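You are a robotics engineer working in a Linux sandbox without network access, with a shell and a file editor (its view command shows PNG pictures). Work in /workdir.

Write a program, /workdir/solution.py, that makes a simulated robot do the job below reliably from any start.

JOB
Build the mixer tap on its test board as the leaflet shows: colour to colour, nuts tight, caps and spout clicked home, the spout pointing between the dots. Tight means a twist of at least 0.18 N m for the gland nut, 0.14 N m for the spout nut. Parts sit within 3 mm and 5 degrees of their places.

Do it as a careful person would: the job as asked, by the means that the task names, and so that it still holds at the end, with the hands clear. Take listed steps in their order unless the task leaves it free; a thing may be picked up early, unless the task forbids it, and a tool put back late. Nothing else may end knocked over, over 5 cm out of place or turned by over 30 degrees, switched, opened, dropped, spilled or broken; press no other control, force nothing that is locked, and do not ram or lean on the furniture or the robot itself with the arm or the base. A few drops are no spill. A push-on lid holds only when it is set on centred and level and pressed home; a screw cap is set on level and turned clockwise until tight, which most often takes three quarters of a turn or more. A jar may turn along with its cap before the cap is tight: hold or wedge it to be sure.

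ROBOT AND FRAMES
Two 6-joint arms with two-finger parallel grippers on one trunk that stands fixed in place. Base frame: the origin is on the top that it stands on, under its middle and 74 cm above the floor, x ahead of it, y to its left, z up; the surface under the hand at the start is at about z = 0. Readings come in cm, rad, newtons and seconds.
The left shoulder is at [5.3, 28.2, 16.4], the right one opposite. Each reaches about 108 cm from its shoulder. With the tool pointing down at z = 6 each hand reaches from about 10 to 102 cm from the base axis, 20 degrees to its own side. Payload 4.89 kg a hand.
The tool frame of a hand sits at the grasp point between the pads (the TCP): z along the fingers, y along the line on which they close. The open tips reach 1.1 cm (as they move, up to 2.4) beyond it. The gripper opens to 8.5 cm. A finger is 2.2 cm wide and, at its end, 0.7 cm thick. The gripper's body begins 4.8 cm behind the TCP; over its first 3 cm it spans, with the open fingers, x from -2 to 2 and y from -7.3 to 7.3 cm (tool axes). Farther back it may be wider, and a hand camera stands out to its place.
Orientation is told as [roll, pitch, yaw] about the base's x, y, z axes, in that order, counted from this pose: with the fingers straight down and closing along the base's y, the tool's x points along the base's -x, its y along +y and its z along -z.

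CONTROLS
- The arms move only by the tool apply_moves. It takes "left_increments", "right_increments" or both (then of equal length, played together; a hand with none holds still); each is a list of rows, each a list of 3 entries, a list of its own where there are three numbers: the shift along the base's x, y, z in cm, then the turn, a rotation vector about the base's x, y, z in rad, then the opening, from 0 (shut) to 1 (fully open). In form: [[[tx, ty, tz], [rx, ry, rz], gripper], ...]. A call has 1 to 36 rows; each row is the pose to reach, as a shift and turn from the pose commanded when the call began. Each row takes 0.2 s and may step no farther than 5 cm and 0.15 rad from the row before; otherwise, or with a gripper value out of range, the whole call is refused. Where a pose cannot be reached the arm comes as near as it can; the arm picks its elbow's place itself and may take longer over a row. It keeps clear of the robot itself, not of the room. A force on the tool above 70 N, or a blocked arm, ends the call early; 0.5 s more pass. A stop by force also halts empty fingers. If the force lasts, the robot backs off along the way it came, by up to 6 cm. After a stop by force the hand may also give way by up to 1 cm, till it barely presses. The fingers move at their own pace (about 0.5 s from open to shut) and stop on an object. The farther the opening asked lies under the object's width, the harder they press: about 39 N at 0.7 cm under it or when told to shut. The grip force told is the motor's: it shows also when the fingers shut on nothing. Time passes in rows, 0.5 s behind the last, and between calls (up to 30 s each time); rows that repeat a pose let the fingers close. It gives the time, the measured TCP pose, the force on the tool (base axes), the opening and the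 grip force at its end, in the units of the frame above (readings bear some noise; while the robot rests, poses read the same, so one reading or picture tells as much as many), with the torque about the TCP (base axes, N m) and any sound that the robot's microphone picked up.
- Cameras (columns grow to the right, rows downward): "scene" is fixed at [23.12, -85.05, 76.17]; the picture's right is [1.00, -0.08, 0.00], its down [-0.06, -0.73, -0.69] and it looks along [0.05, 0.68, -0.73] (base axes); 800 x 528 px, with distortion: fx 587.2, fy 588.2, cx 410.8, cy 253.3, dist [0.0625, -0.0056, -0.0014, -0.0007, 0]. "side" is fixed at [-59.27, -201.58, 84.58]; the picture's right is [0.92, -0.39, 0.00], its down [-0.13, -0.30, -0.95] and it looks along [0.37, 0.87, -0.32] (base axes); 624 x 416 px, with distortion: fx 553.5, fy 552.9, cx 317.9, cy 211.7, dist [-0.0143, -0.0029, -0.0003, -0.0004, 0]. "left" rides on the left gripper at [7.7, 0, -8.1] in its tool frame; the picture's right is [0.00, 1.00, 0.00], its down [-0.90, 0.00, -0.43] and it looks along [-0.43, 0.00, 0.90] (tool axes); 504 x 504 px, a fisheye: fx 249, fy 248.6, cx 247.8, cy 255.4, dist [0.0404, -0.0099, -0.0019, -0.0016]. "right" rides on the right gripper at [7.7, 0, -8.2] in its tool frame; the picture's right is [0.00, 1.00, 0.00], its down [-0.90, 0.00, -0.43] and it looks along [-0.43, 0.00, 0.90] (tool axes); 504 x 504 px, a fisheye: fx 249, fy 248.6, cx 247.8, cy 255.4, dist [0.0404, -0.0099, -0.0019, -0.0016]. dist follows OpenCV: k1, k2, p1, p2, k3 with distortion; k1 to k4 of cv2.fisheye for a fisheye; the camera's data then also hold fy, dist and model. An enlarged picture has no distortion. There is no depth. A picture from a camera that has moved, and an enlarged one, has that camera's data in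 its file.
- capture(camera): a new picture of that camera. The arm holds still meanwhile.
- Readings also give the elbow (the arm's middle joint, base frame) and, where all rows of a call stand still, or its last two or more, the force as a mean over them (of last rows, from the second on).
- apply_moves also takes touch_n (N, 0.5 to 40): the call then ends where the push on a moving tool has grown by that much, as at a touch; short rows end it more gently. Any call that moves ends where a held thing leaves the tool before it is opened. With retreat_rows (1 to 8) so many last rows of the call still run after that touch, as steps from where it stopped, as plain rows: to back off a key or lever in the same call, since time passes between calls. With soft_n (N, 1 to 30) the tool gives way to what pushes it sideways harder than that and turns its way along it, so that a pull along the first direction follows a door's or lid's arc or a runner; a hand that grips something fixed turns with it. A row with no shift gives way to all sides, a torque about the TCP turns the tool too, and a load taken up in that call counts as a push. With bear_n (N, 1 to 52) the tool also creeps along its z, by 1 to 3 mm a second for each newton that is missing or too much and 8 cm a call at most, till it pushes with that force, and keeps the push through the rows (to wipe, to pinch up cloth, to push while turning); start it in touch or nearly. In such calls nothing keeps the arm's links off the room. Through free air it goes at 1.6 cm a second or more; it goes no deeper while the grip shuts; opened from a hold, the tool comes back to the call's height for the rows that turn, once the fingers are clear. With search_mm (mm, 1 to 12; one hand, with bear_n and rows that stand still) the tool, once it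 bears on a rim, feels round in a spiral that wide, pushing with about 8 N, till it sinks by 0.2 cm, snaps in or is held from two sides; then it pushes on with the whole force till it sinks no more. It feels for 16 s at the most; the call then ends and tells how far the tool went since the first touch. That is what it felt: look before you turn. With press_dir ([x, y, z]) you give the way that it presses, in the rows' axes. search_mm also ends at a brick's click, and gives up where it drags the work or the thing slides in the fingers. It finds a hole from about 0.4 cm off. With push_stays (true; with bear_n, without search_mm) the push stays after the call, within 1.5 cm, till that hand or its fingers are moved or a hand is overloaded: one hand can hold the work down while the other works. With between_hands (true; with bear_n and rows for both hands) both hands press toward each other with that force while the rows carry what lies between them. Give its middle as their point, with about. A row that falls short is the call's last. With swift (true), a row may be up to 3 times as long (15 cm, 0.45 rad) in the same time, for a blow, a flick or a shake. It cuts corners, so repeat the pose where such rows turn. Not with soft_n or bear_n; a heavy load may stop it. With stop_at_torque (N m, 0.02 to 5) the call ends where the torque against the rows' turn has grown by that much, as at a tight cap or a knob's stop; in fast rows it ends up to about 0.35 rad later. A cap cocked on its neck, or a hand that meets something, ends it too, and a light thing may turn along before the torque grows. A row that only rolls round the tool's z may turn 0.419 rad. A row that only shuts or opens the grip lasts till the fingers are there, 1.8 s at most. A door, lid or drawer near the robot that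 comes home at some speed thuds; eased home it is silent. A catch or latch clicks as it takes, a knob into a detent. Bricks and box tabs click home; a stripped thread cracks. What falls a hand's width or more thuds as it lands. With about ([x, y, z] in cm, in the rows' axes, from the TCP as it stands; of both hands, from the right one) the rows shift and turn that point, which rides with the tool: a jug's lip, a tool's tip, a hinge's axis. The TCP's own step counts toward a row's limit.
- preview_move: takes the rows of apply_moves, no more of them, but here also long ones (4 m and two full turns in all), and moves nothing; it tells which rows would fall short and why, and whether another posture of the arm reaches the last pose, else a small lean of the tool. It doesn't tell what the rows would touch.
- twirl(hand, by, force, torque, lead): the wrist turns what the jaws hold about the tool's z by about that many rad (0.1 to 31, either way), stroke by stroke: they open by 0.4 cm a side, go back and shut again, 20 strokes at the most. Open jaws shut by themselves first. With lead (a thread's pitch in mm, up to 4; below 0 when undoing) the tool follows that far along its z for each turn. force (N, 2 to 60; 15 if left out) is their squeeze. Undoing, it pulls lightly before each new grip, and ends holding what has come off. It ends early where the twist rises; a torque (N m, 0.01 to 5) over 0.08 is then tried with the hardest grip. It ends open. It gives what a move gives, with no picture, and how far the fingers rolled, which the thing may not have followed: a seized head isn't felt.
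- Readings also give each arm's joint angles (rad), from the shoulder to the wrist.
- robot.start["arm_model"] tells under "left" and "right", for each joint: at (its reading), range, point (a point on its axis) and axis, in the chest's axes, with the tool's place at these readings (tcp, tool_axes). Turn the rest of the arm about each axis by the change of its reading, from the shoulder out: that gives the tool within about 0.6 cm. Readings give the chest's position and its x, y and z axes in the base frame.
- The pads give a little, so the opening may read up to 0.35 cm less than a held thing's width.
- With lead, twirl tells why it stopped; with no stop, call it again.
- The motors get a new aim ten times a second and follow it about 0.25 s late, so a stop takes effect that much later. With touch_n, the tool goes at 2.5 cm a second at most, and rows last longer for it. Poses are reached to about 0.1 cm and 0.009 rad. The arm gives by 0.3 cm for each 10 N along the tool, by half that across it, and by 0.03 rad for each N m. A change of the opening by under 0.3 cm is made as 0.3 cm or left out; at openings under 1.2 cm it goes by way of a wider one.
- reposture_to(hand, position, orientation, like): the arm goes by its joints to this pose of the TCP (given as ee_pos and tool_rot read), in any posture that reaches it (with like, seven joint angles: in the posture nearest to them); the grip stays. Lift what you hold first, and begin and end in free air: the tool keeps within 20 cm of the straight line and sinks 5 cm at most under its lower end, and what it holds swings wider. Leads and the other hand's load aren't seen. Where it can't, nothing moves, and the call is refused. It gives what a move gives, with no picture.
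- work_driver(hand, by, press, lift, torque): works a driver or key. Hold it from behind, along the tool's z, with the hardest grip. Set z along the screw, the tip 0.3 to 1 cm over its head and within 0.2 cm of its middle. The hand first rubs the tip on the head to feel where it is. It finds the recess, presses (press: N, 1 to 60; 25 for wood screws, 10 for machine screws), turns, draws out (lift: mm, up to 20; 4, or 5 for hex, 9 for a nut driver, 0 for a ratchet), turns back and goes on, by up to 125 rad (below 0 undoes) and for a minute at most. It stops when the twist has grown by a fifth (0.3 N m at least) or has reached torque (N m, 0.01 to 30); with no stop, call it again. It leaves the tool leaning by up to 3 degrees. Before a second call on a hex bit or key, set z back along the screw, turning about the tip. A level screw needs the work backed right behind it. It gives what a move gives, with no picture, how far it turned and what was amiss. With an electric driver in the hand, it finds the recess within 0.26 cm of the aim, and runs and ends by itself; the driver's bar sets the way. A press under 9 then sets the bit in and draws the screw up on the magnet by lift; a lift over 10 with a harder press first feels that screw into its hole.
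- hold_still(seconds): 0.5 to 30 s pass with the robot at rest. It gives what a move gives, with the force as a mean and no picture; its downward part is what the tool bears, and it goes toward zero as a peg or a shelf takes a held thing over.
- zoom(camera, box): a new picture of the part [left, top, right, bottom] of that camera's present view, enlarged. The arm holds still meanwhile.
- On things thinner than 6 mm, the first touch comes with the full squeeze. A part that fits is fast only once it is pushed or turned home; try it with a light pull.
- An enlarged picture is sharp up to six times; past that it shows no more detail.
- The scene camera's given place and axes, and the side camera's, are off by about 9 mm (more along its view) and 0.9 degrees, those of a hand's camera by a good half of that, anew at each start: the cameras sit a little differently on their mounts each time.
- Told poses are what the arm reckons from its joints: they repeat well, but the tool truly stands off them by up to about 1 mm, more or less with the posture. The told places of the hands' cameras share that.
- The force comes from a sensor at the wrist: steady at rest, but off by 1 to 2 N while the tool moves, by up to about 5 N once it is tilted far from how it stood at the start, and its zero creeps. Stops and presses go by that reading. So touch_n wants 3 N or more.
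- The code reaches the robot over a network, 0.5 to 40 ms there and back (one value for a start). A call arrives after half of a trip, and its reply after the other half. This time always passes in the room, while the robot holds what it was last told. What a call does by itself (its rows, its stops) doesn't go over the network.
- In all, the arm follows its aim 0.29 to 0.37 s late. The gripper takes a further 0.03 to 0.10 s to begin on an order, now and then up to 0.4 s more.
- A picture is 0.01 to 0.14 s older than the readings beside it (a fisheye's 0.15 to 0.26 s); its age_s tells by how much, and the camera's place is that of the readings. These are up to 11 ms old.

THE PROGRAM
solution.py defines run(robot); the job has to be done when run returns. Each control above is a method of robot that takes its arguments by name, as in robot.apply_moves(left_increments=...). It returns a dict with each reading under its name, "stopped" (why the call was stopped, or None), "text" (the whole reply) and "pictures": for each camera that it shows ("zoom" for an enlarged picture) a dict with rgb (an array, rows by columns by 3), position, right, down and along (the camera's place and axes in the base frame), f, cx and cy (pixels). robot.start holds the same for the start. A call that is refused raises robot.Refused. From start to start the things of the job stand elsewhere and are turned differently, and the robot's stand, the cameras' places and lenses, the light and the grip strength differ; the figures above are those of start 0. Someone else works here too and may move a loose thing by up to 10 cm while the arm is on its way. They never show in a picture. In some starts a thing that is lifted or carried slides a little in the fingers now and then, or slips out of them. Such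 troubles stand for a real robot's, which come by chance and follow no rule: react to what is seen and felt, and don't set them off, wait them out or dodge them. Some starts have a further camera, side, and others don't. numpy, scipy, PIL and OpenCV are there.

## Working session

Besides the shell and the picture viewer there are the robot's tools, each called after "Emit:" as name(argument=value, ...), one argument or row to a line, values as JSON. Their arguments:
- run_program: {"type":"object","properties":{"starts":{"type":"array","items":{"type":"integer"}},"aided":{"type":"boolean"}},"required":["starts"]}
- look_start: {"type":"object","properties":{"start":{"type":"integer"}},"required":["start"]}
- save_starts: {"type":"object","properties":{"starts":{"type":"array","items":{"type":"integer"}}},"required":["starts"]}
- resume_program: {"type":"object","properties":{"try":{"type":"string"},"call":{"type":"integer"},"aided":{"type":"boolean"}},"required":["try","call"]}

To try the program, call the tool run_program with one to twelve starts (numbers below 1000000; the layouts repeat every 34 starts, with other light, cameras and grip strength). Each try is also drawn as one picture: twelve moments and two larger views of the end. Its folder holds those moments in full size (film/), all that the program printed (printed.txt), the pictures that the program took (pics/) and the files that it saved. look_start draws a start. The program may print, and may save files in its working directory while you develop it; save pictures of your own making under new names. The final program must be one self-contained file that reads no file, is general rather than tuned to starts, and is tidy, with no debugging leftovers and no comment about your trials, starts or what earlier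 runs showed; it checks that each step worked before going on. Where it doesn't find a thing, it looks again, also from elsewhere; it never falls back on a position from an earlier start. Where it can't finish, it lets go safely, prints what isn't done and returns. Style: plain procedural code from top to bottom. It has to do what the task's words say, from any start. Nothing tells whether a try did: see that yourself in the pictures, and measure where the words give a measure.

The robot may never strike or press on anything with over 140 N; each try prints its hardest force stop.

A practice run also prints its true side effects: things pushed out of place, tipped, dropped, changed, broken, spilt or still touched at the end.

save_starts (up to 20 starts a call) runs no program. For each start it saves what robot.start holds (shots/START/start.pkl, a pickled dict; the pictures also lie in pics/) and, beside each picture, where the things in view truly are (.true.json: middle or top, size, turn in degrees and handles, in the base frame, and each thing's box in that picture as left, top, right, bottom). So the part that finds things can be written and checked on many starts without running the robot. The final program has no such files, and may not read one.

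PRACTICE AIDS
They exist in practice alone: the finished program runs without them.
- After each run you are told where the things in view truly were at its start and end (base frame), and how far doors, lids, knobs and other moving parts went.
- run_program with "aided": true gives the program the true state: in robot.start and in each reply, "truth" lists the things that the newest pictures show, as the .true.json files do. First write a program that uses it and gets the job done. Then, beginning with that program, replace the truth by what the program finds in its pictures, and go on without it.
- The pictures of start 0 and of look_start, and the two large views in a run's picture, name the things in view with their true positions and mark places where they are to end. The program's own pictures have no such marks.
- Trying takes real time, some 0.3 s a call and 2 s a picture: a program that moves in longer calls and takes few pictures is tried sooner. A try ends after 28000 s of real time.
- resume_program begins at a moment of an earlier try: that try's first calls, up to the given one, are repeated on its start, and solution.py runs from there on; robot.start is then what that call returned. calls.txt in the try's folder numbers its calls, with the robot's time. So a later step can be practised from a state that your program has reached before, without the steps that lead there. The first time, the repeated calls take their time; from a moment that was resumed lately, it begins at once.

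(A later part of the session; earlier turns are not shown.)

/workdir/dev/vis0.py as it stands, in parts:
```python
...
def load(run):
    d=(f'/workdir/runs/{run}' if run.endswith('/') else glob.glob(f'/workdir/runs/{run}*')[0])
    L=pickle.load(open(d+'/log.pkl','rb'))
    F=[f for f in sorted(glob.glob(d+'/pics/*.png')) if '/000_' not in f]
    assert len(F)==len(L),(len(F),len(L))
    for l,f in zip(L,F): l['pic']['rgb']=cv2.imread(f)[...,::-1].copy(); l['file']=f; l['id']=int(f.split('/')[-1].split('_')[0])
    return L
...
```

```bash
cd /workdir && cat dev/vis0.py && cat dev/layouts.py && cat dev/mont.py
```

```text
import pickle,glob,json,numpy as np,cv2
from scipy.spatial.transform import Rotation as Rot
from scipy.optimize import least_squares
np.set_printoptions(suppress=True,precision=3,linewidth=200)
def load(run):
    d=(f'/workdir/runs/{run}' if run.endswith('/') else glob.glob(f'/workdir/runs/{run}*')[0])
    L=pickle.load(open(d+'/log.pkl','rb'))
    F=[f for f in sorted(glob.glob(d+'/pics/*.png')) if '/000_' not in f]
    assert len(F)==len(L),(len(F),len(L))
    for l,f in zip(L,F): l['pic']['rgb']=cv2.imread(f)[...,::-1].copy(); l['file']=f; l['id']=int(f.split('/')[-1].split('_')[0])
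    return L
def frame(p,cal):
    A=np.array([p['right'],p['down'],p['along']]).T
    return p['position']+A@cal[:3], A@Rot.from_rotvec(cal[3:6]).as_matrix()
def proj(p,P,cal):
    o,A=frame(p,cal); c=(np.asarray(P)-o)@A
    x=c[...,:2]/c[...,2:]
    if len(cal)>6: x=x*(1+cal[6])
    if p.get('model')=='fisheye':
        r=np.linalg.norm(x,axis=-1,keepdims=True); t=np.arctan(r); D=p['dist']
        x=x/r*t*(1+D[0]*t**2+D[1]*t**4+D[2]*t**6+D[3]*t**8)
    return x*[p['f'],p.get('fy',p['f'])]+[p['cx'],p['cy']]
def ortho(p,c,half,res,cal):
    g=np.arange(-round(half/res),round(half/res)+1)*res
    X,Y=np.meshgrid(g,g)
    uv=proj(p,np.stack([X+c[0],Y+c[1],0*X+c[2]],-1),cal).astype('f4')
    return cv2.remap(p['rgb'],uv[...,0],uv[...,1],cv2.INTER_LINEAR),X+c[0],Y+c[1]
def dots(p,cal,z):
    im,X,Y=ortho(p,[27,0,z],12,.03,cal); f=im.astype('f4')+1
    out=[]
    for w in (f[...,0]/f[...,1]/1.9,f[...,2]/f[...,0]/1.6):
        n,lab,st,ce=cv2.connectedComponentsWithStats((w>1).astype('u1'))
        k=[i for i in range(1,n) if 1<st[i,4]*.0009<3 and abs(ce[i,0]-400)<30]
        if not k: out.append(None);continue
        m=lab==k[0]; big=cv2.dilate(m.astype('u1'),np.ones((13,13)))>0; ring=(cv2.dilate(m.astype('u1'),np.ones((21,21)))>0)&~big
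        g=f[...,1]; a=np.clip((np.median(g[ring])-g)/(np.median(g[ring])-np.median(g[m])),0,1); a=np.clip((a-.3)/.4,0,1)*big
        out.append((proj(p,[(a*X).sum()/a.sum(),(a*Y).sum()/a.sum(),z],cal),np.sqrt(a.sum()*.0009/np.pi)))
    return out
def calib(V):
    nf=6;cal=np.zeros(nf); P=np.array([27,7.5,1.8,27,-7.5,1.8])
    for it in range(2):
        obs=[(l,k,d[0],d[1]) for l in V for k,d in enumerate(dots(l['pic'],cal,P[2])) if d]
        def res(x): return np.r_[np.array([proj(l['pic'],x[nf+3*k:nf+3+3*k],x[:nf])-uv for l,k,uv,_ in obs]).ravel(),(x[8]-1.81)*5,(x[11]-1.81)*5]
        s=least_squares(res,np.r_[cal,P],loss='soft_l1',f_scale=.5); cal,P=s.x[:nf],s.x[nf:]
    print(len(obs),cal.round(4).tolist(),P,np.linalg.norm(P[:3]-P[3:]),s.fun.std())
    return cal
def ray(p,uv,cal):
    o,A=frame(p,cal); d=A@[(uv[0]-p['cx'])/p['f'],(uv[1]-p['cy'])/p['f'],1]; return o,d/np.linalg.norm(d)
def tri(*rays):
    M=sum(np.eye(3)-np.outer(d,d) for o,d in rays); b=sum((np.eye(3)-np.outer(d,d))@o for o,d in rays); return np.linalg.solve(M,b)
def plane(p,cal,o,u,v,ur,vr,res,grid=1):
    a=np.arange(ur[0],ur[1],res);b=np.arange(vr[1],vr[0],-res);A,B=np.meshgrid(a,b)
    uv=proj(p,np.array(o)+A[...,None]*np.array(u)+B[...,None]*np.array(v),cal).astype('f4')
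    im=cv2.remap(p['rgb'][...,::-1],uv[...,0],uv[...,1],cv2.INTER_CUBIC); ov=im.copy()
    for x in np.arange(np.ceil(ur[0]),ur[1],grid):
        k=round((x-ur[0])/res); ov[:,min(k,ov.shape[1]-1)]=(0,255,0); cv2.putText(im,f'{x:g}',(k+1,10),0,.35,(0,0,255))
    for y in np.arange(np.ceil(vr[0]),vr[1],grid):
        k=round((vr[1]-y)/res); ov[min(k,ov.shape[0]-1)]=(0,255,0); cv2.putText(im,f'{y:g}',(0,k-1),0,.35,(0,0,255))
    return cv2.addWeighted(im,.75,ov,.25,0)
import json,glob,numpy as np,cv2,pickle
def truth(s):
    seen={}
    for f in glob.glob(f'/workdir/shots/{s}/pics/*.true.json'):
        for t in json.load(open(f))['things']:
            seen[(t['name'],tuple(t['centre']))]=t
    return list(seen.values())
if __name__=='__main__':
  tiles=[]
  for s in range(36):
    d=pickle.load(open(f'/workdir/shots/{s}/start.pkl','rb'))
    p=d['pictures']['scene']
    k=3
    X,Y=np.meshgrid(90-np.arange(110*k)/k,90-np.arange(180*k)/k,indexing='ij')
    P=np.stack([X,Y,0*X],-1)-p['position']
    c=P@np.array([p['right'],p['down'],p['along']]).T
    x,y=c[...,0]/c[...,2],c[...,1]/c[...,2]; r2=x*x+y*y; D=p['dist']; g=1+D[0]*r2+D[1]*r2*r2
    im=cv2.remap(p['rgb'],(x*g*p['f']+p['cx']).astype('f4'),(y*g*p['fy']+p['cy']).astype('f4'),1)[...,::-1].copy()
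    for t in truth(s):
        u=(int((90-t['centre'][1])*k),int((90-t['centre'][0])*k))
        cv2.circle(im,u,int(t['size'][0]/2*k)+2,(255,0,255),1)
        cv2.putText(im,''.join(w[0] for w in t['name'].split()),(u[0]+6,u[1]),0,.35,(0,255,255))
    for y in(42,-42): cv2.circle(im,(int((90-y)*k),84*k),24,(255,255,255),1)
    cv2.putText(im,str(s),(5,20),0,.7,(0,255,0),2)
    tiles.append(im)
  for j in range(3):
    cv2.imwrite(f'/workdir/pics/lay{j}.jpg',np.vstack([np.hstack(tiles[j*12+i*3:j*12+i*3+3]) for i in range(4)]))
import sys,cv2,numpy as np,os
def mont(files,out,cols,w=None):
    ims=[cv2.imread(f) if isinstance(f,str) else f for f in files]
    if w: ims=[cv2.resize(i,(w,int(i.shape[0]*w/i.shape[1])),interpolation=cv2.INTER_AREA if w<i.shape[1] else cv2.INTER_CUBIC) for i in ims]
    H=max(i.shape[0] for i in ims);W=max(i.shape[1] for i in ims)
    rows=-(-len(ims)//cols)
    M=np.zeros((rows*H,cols*W,3),'u1')
    for k,i in enumerate(ims):
        i=i.copy()
        if isinstance(files[k],str): cv2.putText(i,os.path.basename(files[k])[:-4],(3,14),0,.45,(0,255,0),1)
        M[k//cols*H:k//cols*H+i.shape[0],k%cols*W:k%cols*W+i.shape[1]]=i
    cv2.imwrite(out,M)
if __name__=='__main__':
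    mont(sys.argv[3:],'/workdir/pics/m.jpg',int(sys.argv[1]),int(sys.argv[2]) or None)
```

View /workdir/start0/pics/000_scene.png

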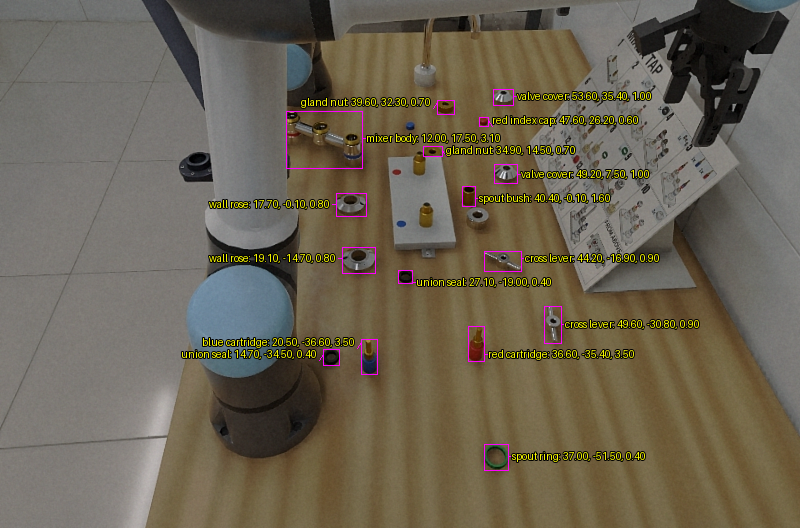

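```bash
cd /workdir && ls -t pics | head -50; for r in 003_start30 004_start0 005_start0 006_start0; do echo $r; ls runs/$r; ls runs/$r/pics/*.png | wc -l; done; cat dev/mos.py; cat dev/meas.py | head -60
```

```text
m.jpg
m2.jpg
lay2.jpg
lay1.jpg
lay0.jpg
m1.jpg
m0.jpg
003_start30
calls.txt
film
film.png
pics
printed.txt
solution.py
13
004_start0
calls.txt
film
film.png
log.pkl
pics
printed.txt
solution.py
58
005_start0
calls.txt
film
film.png
log.pkl
pics
printed.txt
solution.py
68
006_start0
calls.txt
film
film.png
log.pkl
pics
printed.txt
solution.py
25
from vis0 import *
from mont import mont
ims=[]
for d in sorted(glob.glob('/workdir/runs/009*')+glob.glob('/workdir/runs/010*')):
    L=load(d.split('/')[-1]+'/')
    res=.25
    X,Y=np.meshgrid(np.arange(75,-20,-res),np.arange(88,-88,-res),indexing='ij')
    best=np.full(X.shape,1e9); M=np.zeros(X.shape+(3,),'u1')
    for l in L:
        p=l['pic']; P=np.stack([X,Y,0*X+.5],-1); uv=proj(p,P,np.zeros(6)).astype('f4')
        ok=(uv>0).all(-1)&(uv<503).all(-1)&((P-p['position'])@p['along']>0)
        dist=np.hypot(X-p['position'][0],Y-p['position'][1])
        m=ok&(dist<best); best[m]=dist[m]; M[m]=cv2.remap(cv2.blur(p['rgb'],(3,3)),uv[...,0],uv[...,1],1)[m]
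    M=M[...,::-1].copy(); cv2.putText(M,d[-7:],(5,20),0,.6,(0,255,0),2); ims.append(M)
mont(ims,'../pics/m.jpg',3)
from vis0 import *
from mont import mont
from scipy.optimize import minimize
from scipy.ndimage import map_coordinates,maximum_filter
L=load('005'); I={l['id']:l['pic'] for l in L}
C={h:calib([l for l in L if l.get('tag')=='cal' and l['hand']==h]) for h in('right','left')}
pickle.dump(C,open('cal5.pkl','wb'))
P={'rose':[19.1,-14.7,.8],'seal':[27.1,-19,.4],'cart':[36.6,-35.4,3.5],'ring':[37,-51.5,.4],'lever':[44.2,-16.9,.9],'snut':[41.26,-5.83,1.1],'bush':[40.4,-.1,1.6],'cover':[49.2,7.5,1],'gnut':[34.9,14.5,.7],'cap':[47.6,26.2,.6],'union':[31.5,-7.5,3.2],'body':[12,17.5,3.1],'bodyend':[18.29,13.42,3.1]}
def grads(p):
    f=cv2.GaussianBlur(p['rgb'].astype('f4'),(0,0),.8)
    return np.dstack([cv2.Sobel(f,-1,1,0)/8,cv2.Sobel(f,-1,0,1)/8])
a=np.linspace(0,2*np.pi,72,endpoint=False)
def smap(V,c,rs,zs,red=True):
    R,Z,A=np.meshgrid(rs,zs,a,indexing='ij'); out=[]
    for l in V:
        p=l['pic'];cal=C[l['hand']]
        if 'g' not in p: p['g']=grads(p)
        uv=proj(p,np.stack([c[0]+R*np.cos(A),c[1]+R*np.sin(A),Z],-1),cal)
        t=np.roll(uv,1,2)-np.roll(uv,-1,2); t/=np.linalg.norm(t,axis=-1,keepdims=True)
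        u=uv.reshape(-1,72,2).astype('f4')
        g=np.concatenate([cv2.remap(p['g'][...,k:k+3].copy(),u[...,0].copy(),u[...,1].copy(),1) for k in(0,3)],-1).reshape(*R.shape,6)
        gn=np.linalg.norm(g[...,:3]*t[...,1:]-g[...,3:]*t[...,:1],axis=-1);gt=np.linalg.norm(g[...,:3]*t[...,:1]+g[...,3:]*t[...,1:],axis=-1)
        out.append((np.maximum(gn-2*gt,0)/(gn+8)).mean(-1))
    return np.mean(out,0)
ims=[]
for n,c in P.items():
    V=[l for l in L if l.get('tag')==n[:4 if 'body' in n else 9] and l['id']!=158]
    h=2*c[2]
    rs=np.arange(.3,3,.03);zs=np.arange(h-.45,h+.3,.05)
    best=max(((smap(V,[c[0]+dx,c[1]+dy],rs,zs).max(),c[0]+dx,c[1]+dy) for dx in np.arange(-.3,.31,.06) for dy in np.arange(-.3,.31,.06)))
    m=smap(V,best[1:],rs,zs);i,j=np.unravel_index(m.argmax(),m.shape)
    x0=np.array([*best[1:],rs[i],zs[j]])
    s=minimize(lambda x:-smap(V,x,[x[2]],[x[3]]).item(),x0,method='Nelder-Mead',options=dict(initial_simplex=np.vstack([x0,x0+.03*np.eye(4)])))
    rs=np.arange(.2,3,.0125*2);zs=np.arange(-.2,h+.3,.03)
    m=smap(V,s.x,rs,zs)
    pk=np.argwhere((m==maximum_filter(m,5))&(m>.12)); pk=sorted(pk,key=lambda k:-m[tuple(k)])[:10]
    print(n,s.x,' '.join(f'(r{rs[i]:.2f} z{zs[j]:.2f} {m[i,j]:.2f})' for i,j in pk))
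```

```bash
cd /workdir && python -c "
import sys; sys.path.insert(0,'dev')
from vis0 import *
for r in ('004','005'):
    L=load(r)
    print(r,[(l['id'],l['tag']) for l in L])
"; cat shots/0/pics/*scene*.true.json | head -60
```

```text
{"time_s": 0.0, "things": [{"name": "mixer body", "centre": [12.0, 17.5, 3.1], "size": [18.8, 3.8, 6.2], "yaw": -33.0, "tilt": 0, "foot_top_z": [0.0, 6.2], "box": [286, 111, 362, 168]}, {"name": "wall rose", "centre": [17.7, -0.1, 0.8], "size": [5.6, 5.6, 1.5], "yaw": -94.0, "tilt": 0, "foot_top_z": [0.0, 1.5], "box": [336, 193, 366, 216]}, {"name": "union seal", "centre": [14.7, -34.5, 0.4], "size": [2.4, 2.4, 0.8], "yaw": 27.0, "tilt": 0, "foot_top_z": [0.0, 0.8], "box": [323, 349, 339, 365]}, {"name": "red cartridge", "centre": [36.6, -35.4, 3.5], "size": [2.2, 2.2, 7.0], "yaw": -131.0, "tilt": 0, "foot_top_z": [0.0, 7.0], "box": [468, 326, 484, 361]}, {"name": "valve cover", "centre": [53.6, 35.4, 1.0], "size": [4.6, 4.6, 2.0], "yaw": 21.0, "tilt": 0, "foot_top_z": [0.0, 2.0], "box": [493, 89, 513, 105]}, {"name": "cross lever", "centre": [44.2, -16.9, 0.9], "size": [6.8, 2.1, 1.8], "yaw": -37.0, "tilt": 0, "foot_top_z": [0.0, 1.8], "box": [484, 251, 521, 271]}, {"name": "wall rose", "centre": [19.1, -14.7, 0.8], "size": [5.6, 5.6, 1.5], "yaw": -113.0, "tilt": 0, "foot_top_z": [0.0, 1.5], "box": [342, 247, 375, 273]}, {"name": "union seal", "centre": [27.1, -19.0, 0.4], "size": [2.4, 2.4, 0.8], "yaw": 171.0, "tilt": 0, "foot_top_z": [0.0, 0.8], "box": [398, 270, 412, 283]}, {"name": "blue cartridge", "centre": [20.5, -36.6, 3.5], "size": [2.2, 2.2, 7.0], "yaw": 2.0, "tilt": 0, "foot_top_z": [0.0, 7.0], "box": [361, 339, 377, 374]}, {"name": "valve cover", "centre": [49.2, 7.5, 1.0], "size": [4.6, 4.6, 2.0], "yaw": -40.0, "tilt": 0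, "foot_top_z": [0.0, 2.0], "box": [494, 164, 517, 183]}, {"name": "cross lever", "centre": [49.6, -30.8, 0.9], "size": [6.8, 2.1, 1.8], "yaw": 83.0, "tilt": 0, "foot_top_z": [0.0, 1.8], "box": [544, 306, 561, 343]}, {"name": "spout bush", "centre": [40.4, -0.1, 1.6], "size": [2.4, 2.4, 3.2], "yaw": -106.0, "tilt": 0, "foot_top_z": [0.0, 3.2], "box": [462, 186, 475, 206]}, {"name": "spout ring", "centre": [37.0, -51.5, 0.4], "size": [3.1, 3.1, 0.8], "yaw": 130.0, "tilt": 0, "foot_top_z": [0.0, 0.8], "box": [484, 444, 508, 470]}, {"name": "gland nut", "centre": [34.9, 14.5, 0.7], "size": [3.8, 3.8, 1.4], "yaw": -84.0, "tilt": 0, "foot_top_z": [0.0, 1.4], "box": [423, 146, 442, 156]}, {"name": "red index cap", "centre": [47.6, 26.2, 0.6], "size": [1.9, 1.9, 1.1], "yaw": 12.0, "tilt": 0, "foot_top_z": [0.0, 1.1], "box": [479, 117, 488, 126]}, {"name": "gland nut", "centre": [39.6, 32.3, 0.7], "size": [3.8, 3.8, 1.4], "yaw": 68.0, "tilt": 0, "foot_top_z": [0.0, 1.4], "box": [437, 100, 454, 114]}]}Traceback (most recent call last):
  File "<string>", line 6, in <module>
    print(r,[(l['id'],l['tag']) for l in L])
                      ~^^^^^^^
KeyError: 'tag'
```

```bash
cd /workdir && python -c "
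import sys; sys.path.insert(0,'dev')
from vis0 import *
for r in ('004','005'):
    L=load(r)
    print(r,' '.join(f\"{l['id']}:{l.get('tag')}\" for l in L))
"; ls runs/003_start30/pics/*.png
```

```text
004 3:None 4:None 5:None 6:None 7:None 11:None 12:None 15:None 16:None 20:None 21:None 24:None 25:None 29:None 30:None 33:None 35:None 38:None 39:None 43:None 44:None 48:None 49:None 52:None 53:None 57:None 58:None 61:None 62:None 66:None 67:None 71:None 76:None 81:None 86:None 90:None 95:None 100:None 105:None 110:None 115:None 117:None 118:None 119:None 125:None 130:None 135:None 139:None 144:None 148:None 152:None 155:None 158:None 162:None
005 6:cal 9:cal 13:cal 17:cal 20:cal 23:cal 27:cal 30:cal 36:rose 40:rose 46:seal 50:seal 56:cart 60:cart 66:ring 70:ring 76:lever 80:lever 86:snut 90:snut 96:bush 100:bush 106:cover 110:cover 116:gnut 120:gnut 126:cap 129:cap 135:union 138:union 143:union 146:leaf 147:None 150:leaf 154:leaf 157:mast 158:body 161:spout 166:hand 169:hand 172:jaw 176:jaw 179:jaw 182:jaw 185:jaw 188:jaw 192:jaw 195:jaw 198:jaw 201:jaw 207:cal 210:cal 213:cal 216:cal 220:cal 223:cal 226:cal 229:cal 234:body 237:body 240:body 243:spout 247:spout 248:None
runs/003_start30/pics/000_left.png
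runs/003_start30/pics/000_right.png
runs/003_start30/pics/000_scene.png
runs/003_start30/pics/000_side.png
runs/003_start30/pics/001_zoom.png
runs/003_start30/pics/002_zoom.png
runs/003_start30/pics/003_zoom.png
runs/003_start30/pics/004_zoom.png
runs/003_start30/pics/005_zoom.png
runs/003_start30/pics/006_zoom.png
runs/003_start30/pics/007_zoom.png
runs/003_start30/pics/008_zoom.png
runs/003_start30/pics/011_left.png
```

```bash
cd /workdir && P=runs/005_start0/pics; python dev/mont.py 3 504 $P/146_*.png $P/150_*.png $P/154_*.png && cp pics/m.jpg pics/m0.jpg && python dev/mont.py 6 260 $P/036_*.png $P/046_*.png $P/056_*.png $P/066_*.png $P/076_*.png $P/086_*.png $P/096_*.png $P/106_*.png $P/116_*.png $P/126_*.png $P/135_*.png $P/143_*.png $P/234_*.png $P/237_*.png $P/243_*.png $P/247_*.png $P/161_*.png $P/166_*.png
```

```text
(no output)
```

View /workdir/pics/m0.jpg

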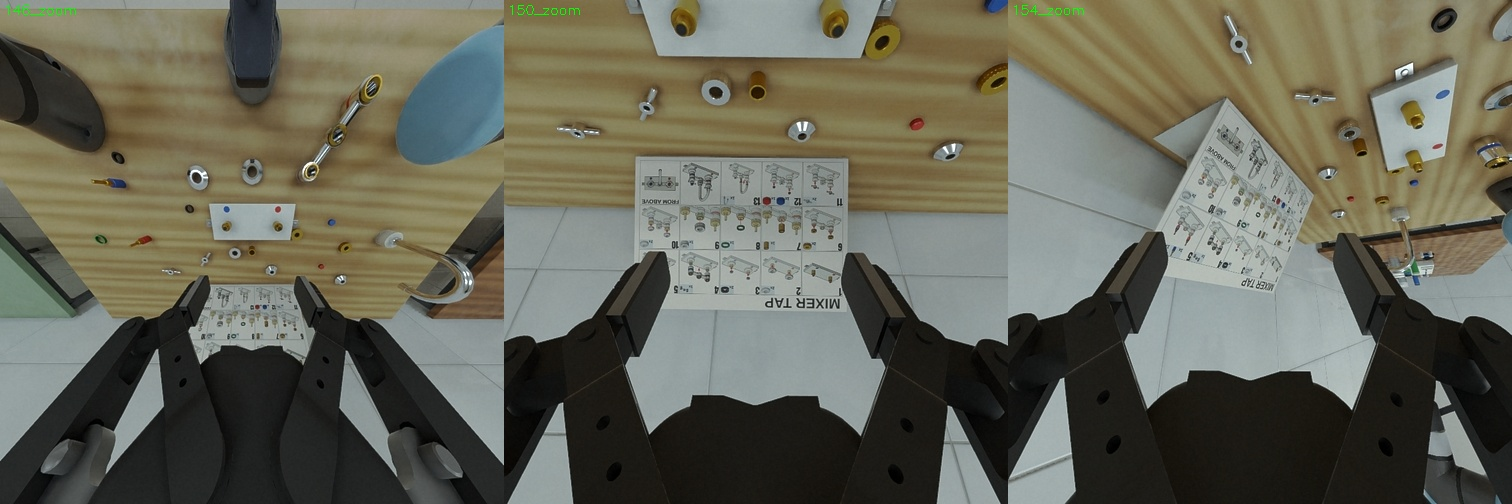

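View /workdir/pics/m.jpg

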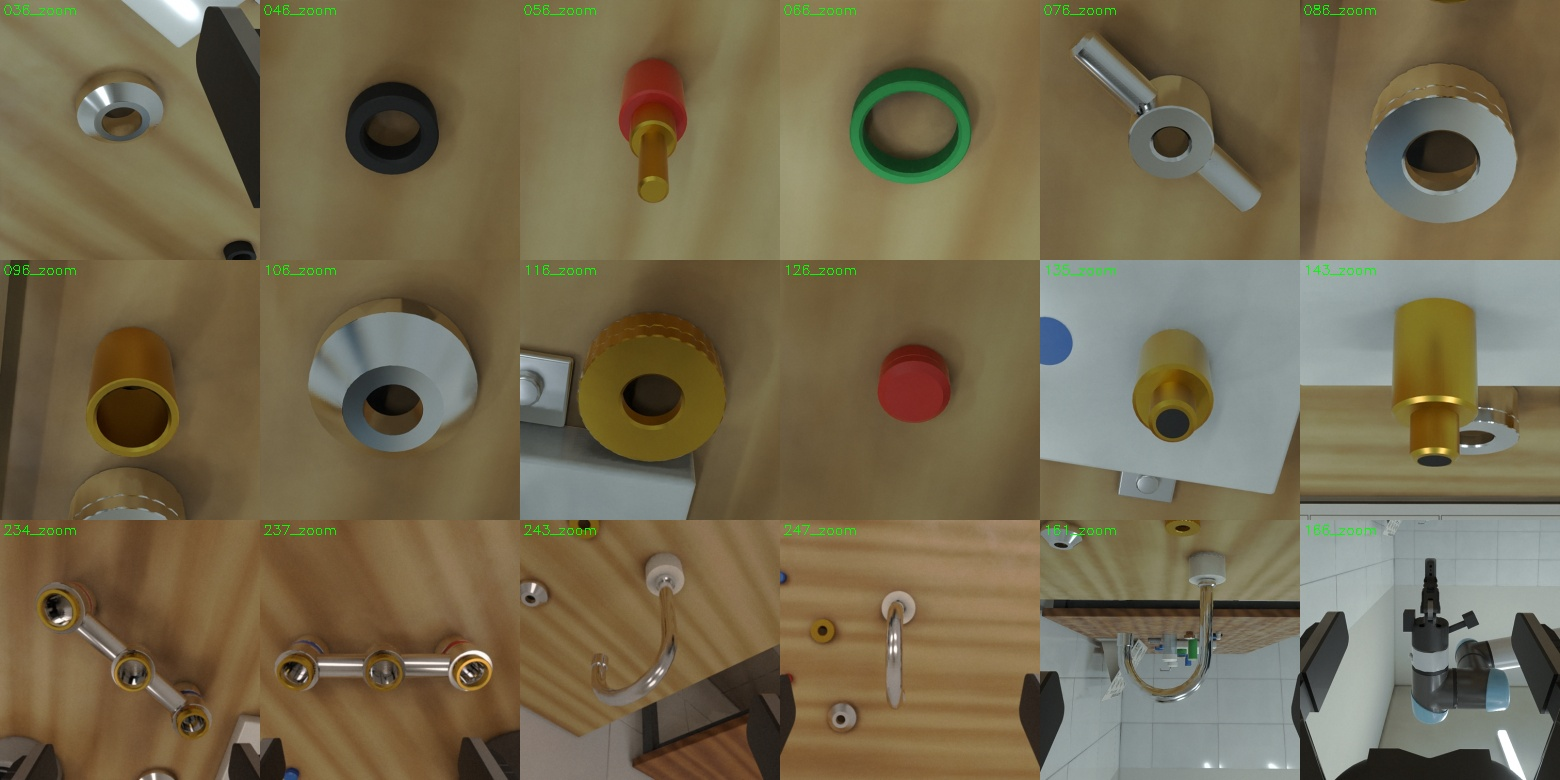

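```bash
cd /workdir && ls runs/006_start0/pics/*.png | head -30; cat runs/006_start0/solution.py | tail -20; python dev/mont.py 4 380 runs/003_start30/pics/00[1-8]_zoom.png
```

```text
runs/006_start0/pics/000_left.png
runs/006_start0/pics/000_right.png
runs/006_start0/pics/000_scene.png
runs/006_start0/pics/000_side.png
runs/006_start0/pics/003_right.png
runs/006_start0/pics/007_right.png
runs/006_start0/pics/010_right.png
runs/006_start0/pics/049_right.png
runs/006_start0/pics/052_right.png
runs/006_start0/pics/055_right.png
runs/006_start0/pics/059_right.png
runs/006_start0/pics/062_right.png
runs/006_start0/pics/066_right.png
runs/006_start0/pics/069_right.png
runs/006_start0/pics/072_right.png
runs/006_start0/pics/076_right.png
runs/006_start0/pics/079_right.png
runs/006_start0/pics/083_right.png
runs/006_start0/pics/086_right.png
runs/006_start0/pics/090_right.png
runs/006_start0/pics/093_right.png
runs/006_start0/pics/097_right.png
runs/006_start0/pics/100_right.png
runs/006_start0/pics/104_right.png
runs/006_start0/pics/107_right.png
    h='right'
    aim=pose(h)[0]
    def st(d,tag='',n=None,pic=False,hold=0):
        nonlocal aim
        d=np.array(d,float); n=n or max(1,int(np.ceil(np.linalg.norm(d)/4)))
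        call('apply_moves',right_increments=[[(d*min(i,n)/n).tolist(),[0,0,0],.5] for i in range(1,n+1+hold)])
        aim=aim+d
        s=f"{tag} {d} {(pose(h)[0]-aim).round(2)} {S['r']['right_tool_rot']} {S['r']['right_ft_force']}"
        if pic:
            call('hold_still',seconds=.5)
            p=cap(h); s+=f" | {(pose(h)[0]-aim).round(2)} {S['r']['right_tool_rot']} cam {(p['position']-aim).round(2)} {p['along']} {p['right']}"
        print(s)
    st([-25,15,-15],pic=True); st([0,0,-5],pic=True); st([0,0,0],pic=True)
    for i in range(8): st([.03,0,0])
    for i in range(8): st([-.03,0,0])
    for i in range(5): st([0,.05,0])
    for i in range(5): st([0,-.05,0])
    for i in range(4): st([0,0,-.5],n=4)
    for d in ([5,0,0],[-5,0,0],[0,5,0],[0,-5,0],[0,0,5],[0,0,-5])*2: st(d,pic=True)
    for d in ([5,0,0],[-5,0,0],[0,5,0],[0,-5,0],[0,0,5],[0,0,-5]): st(d,n=8,hold=3,pic=True)
```

View /workdir/pics/m.jpg

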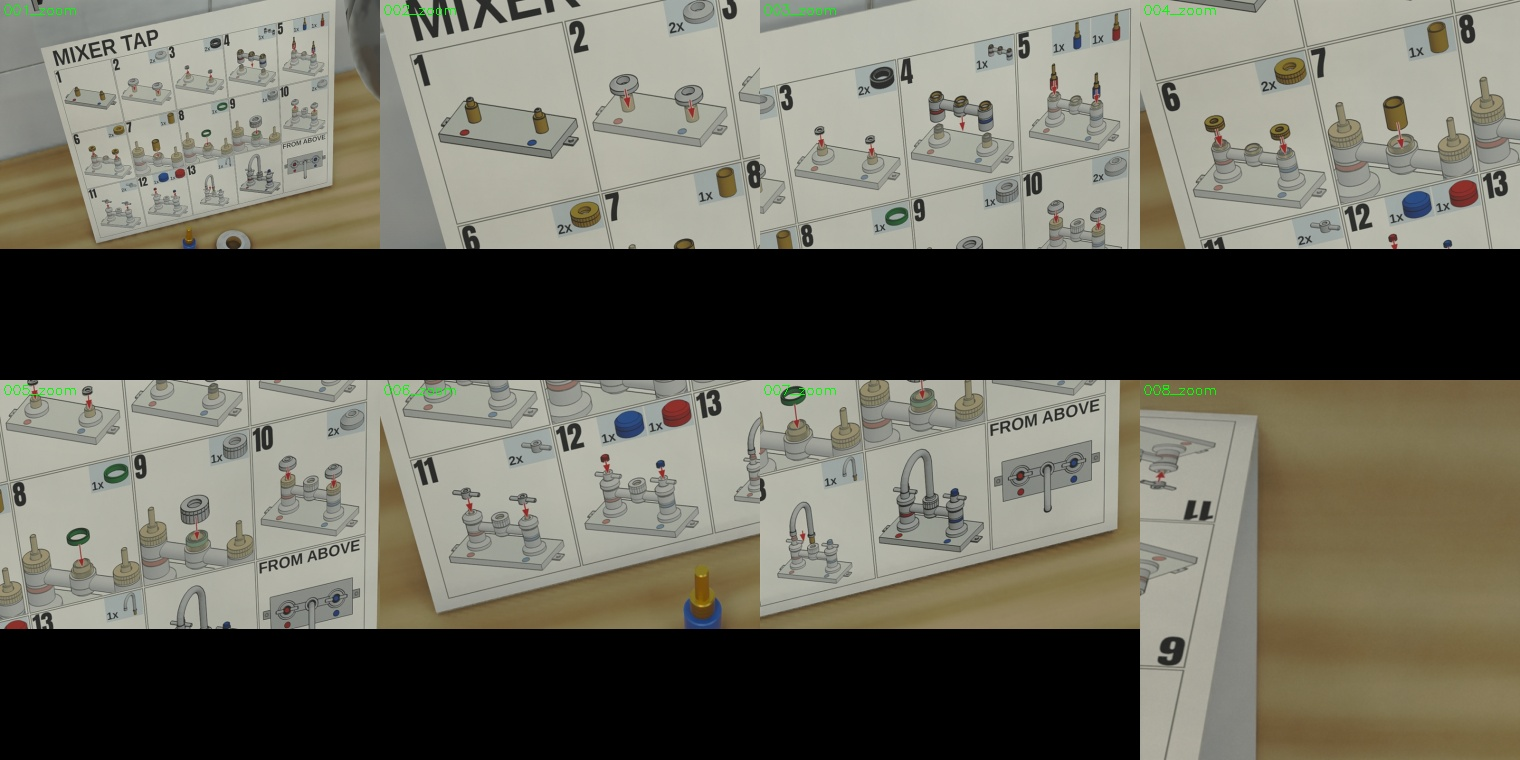

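```bash
cd /workdir && python dev/mont.py 2 800 runs/003_start30/pics/00[4-7]_zoom.png
```

```text
(no output)
```

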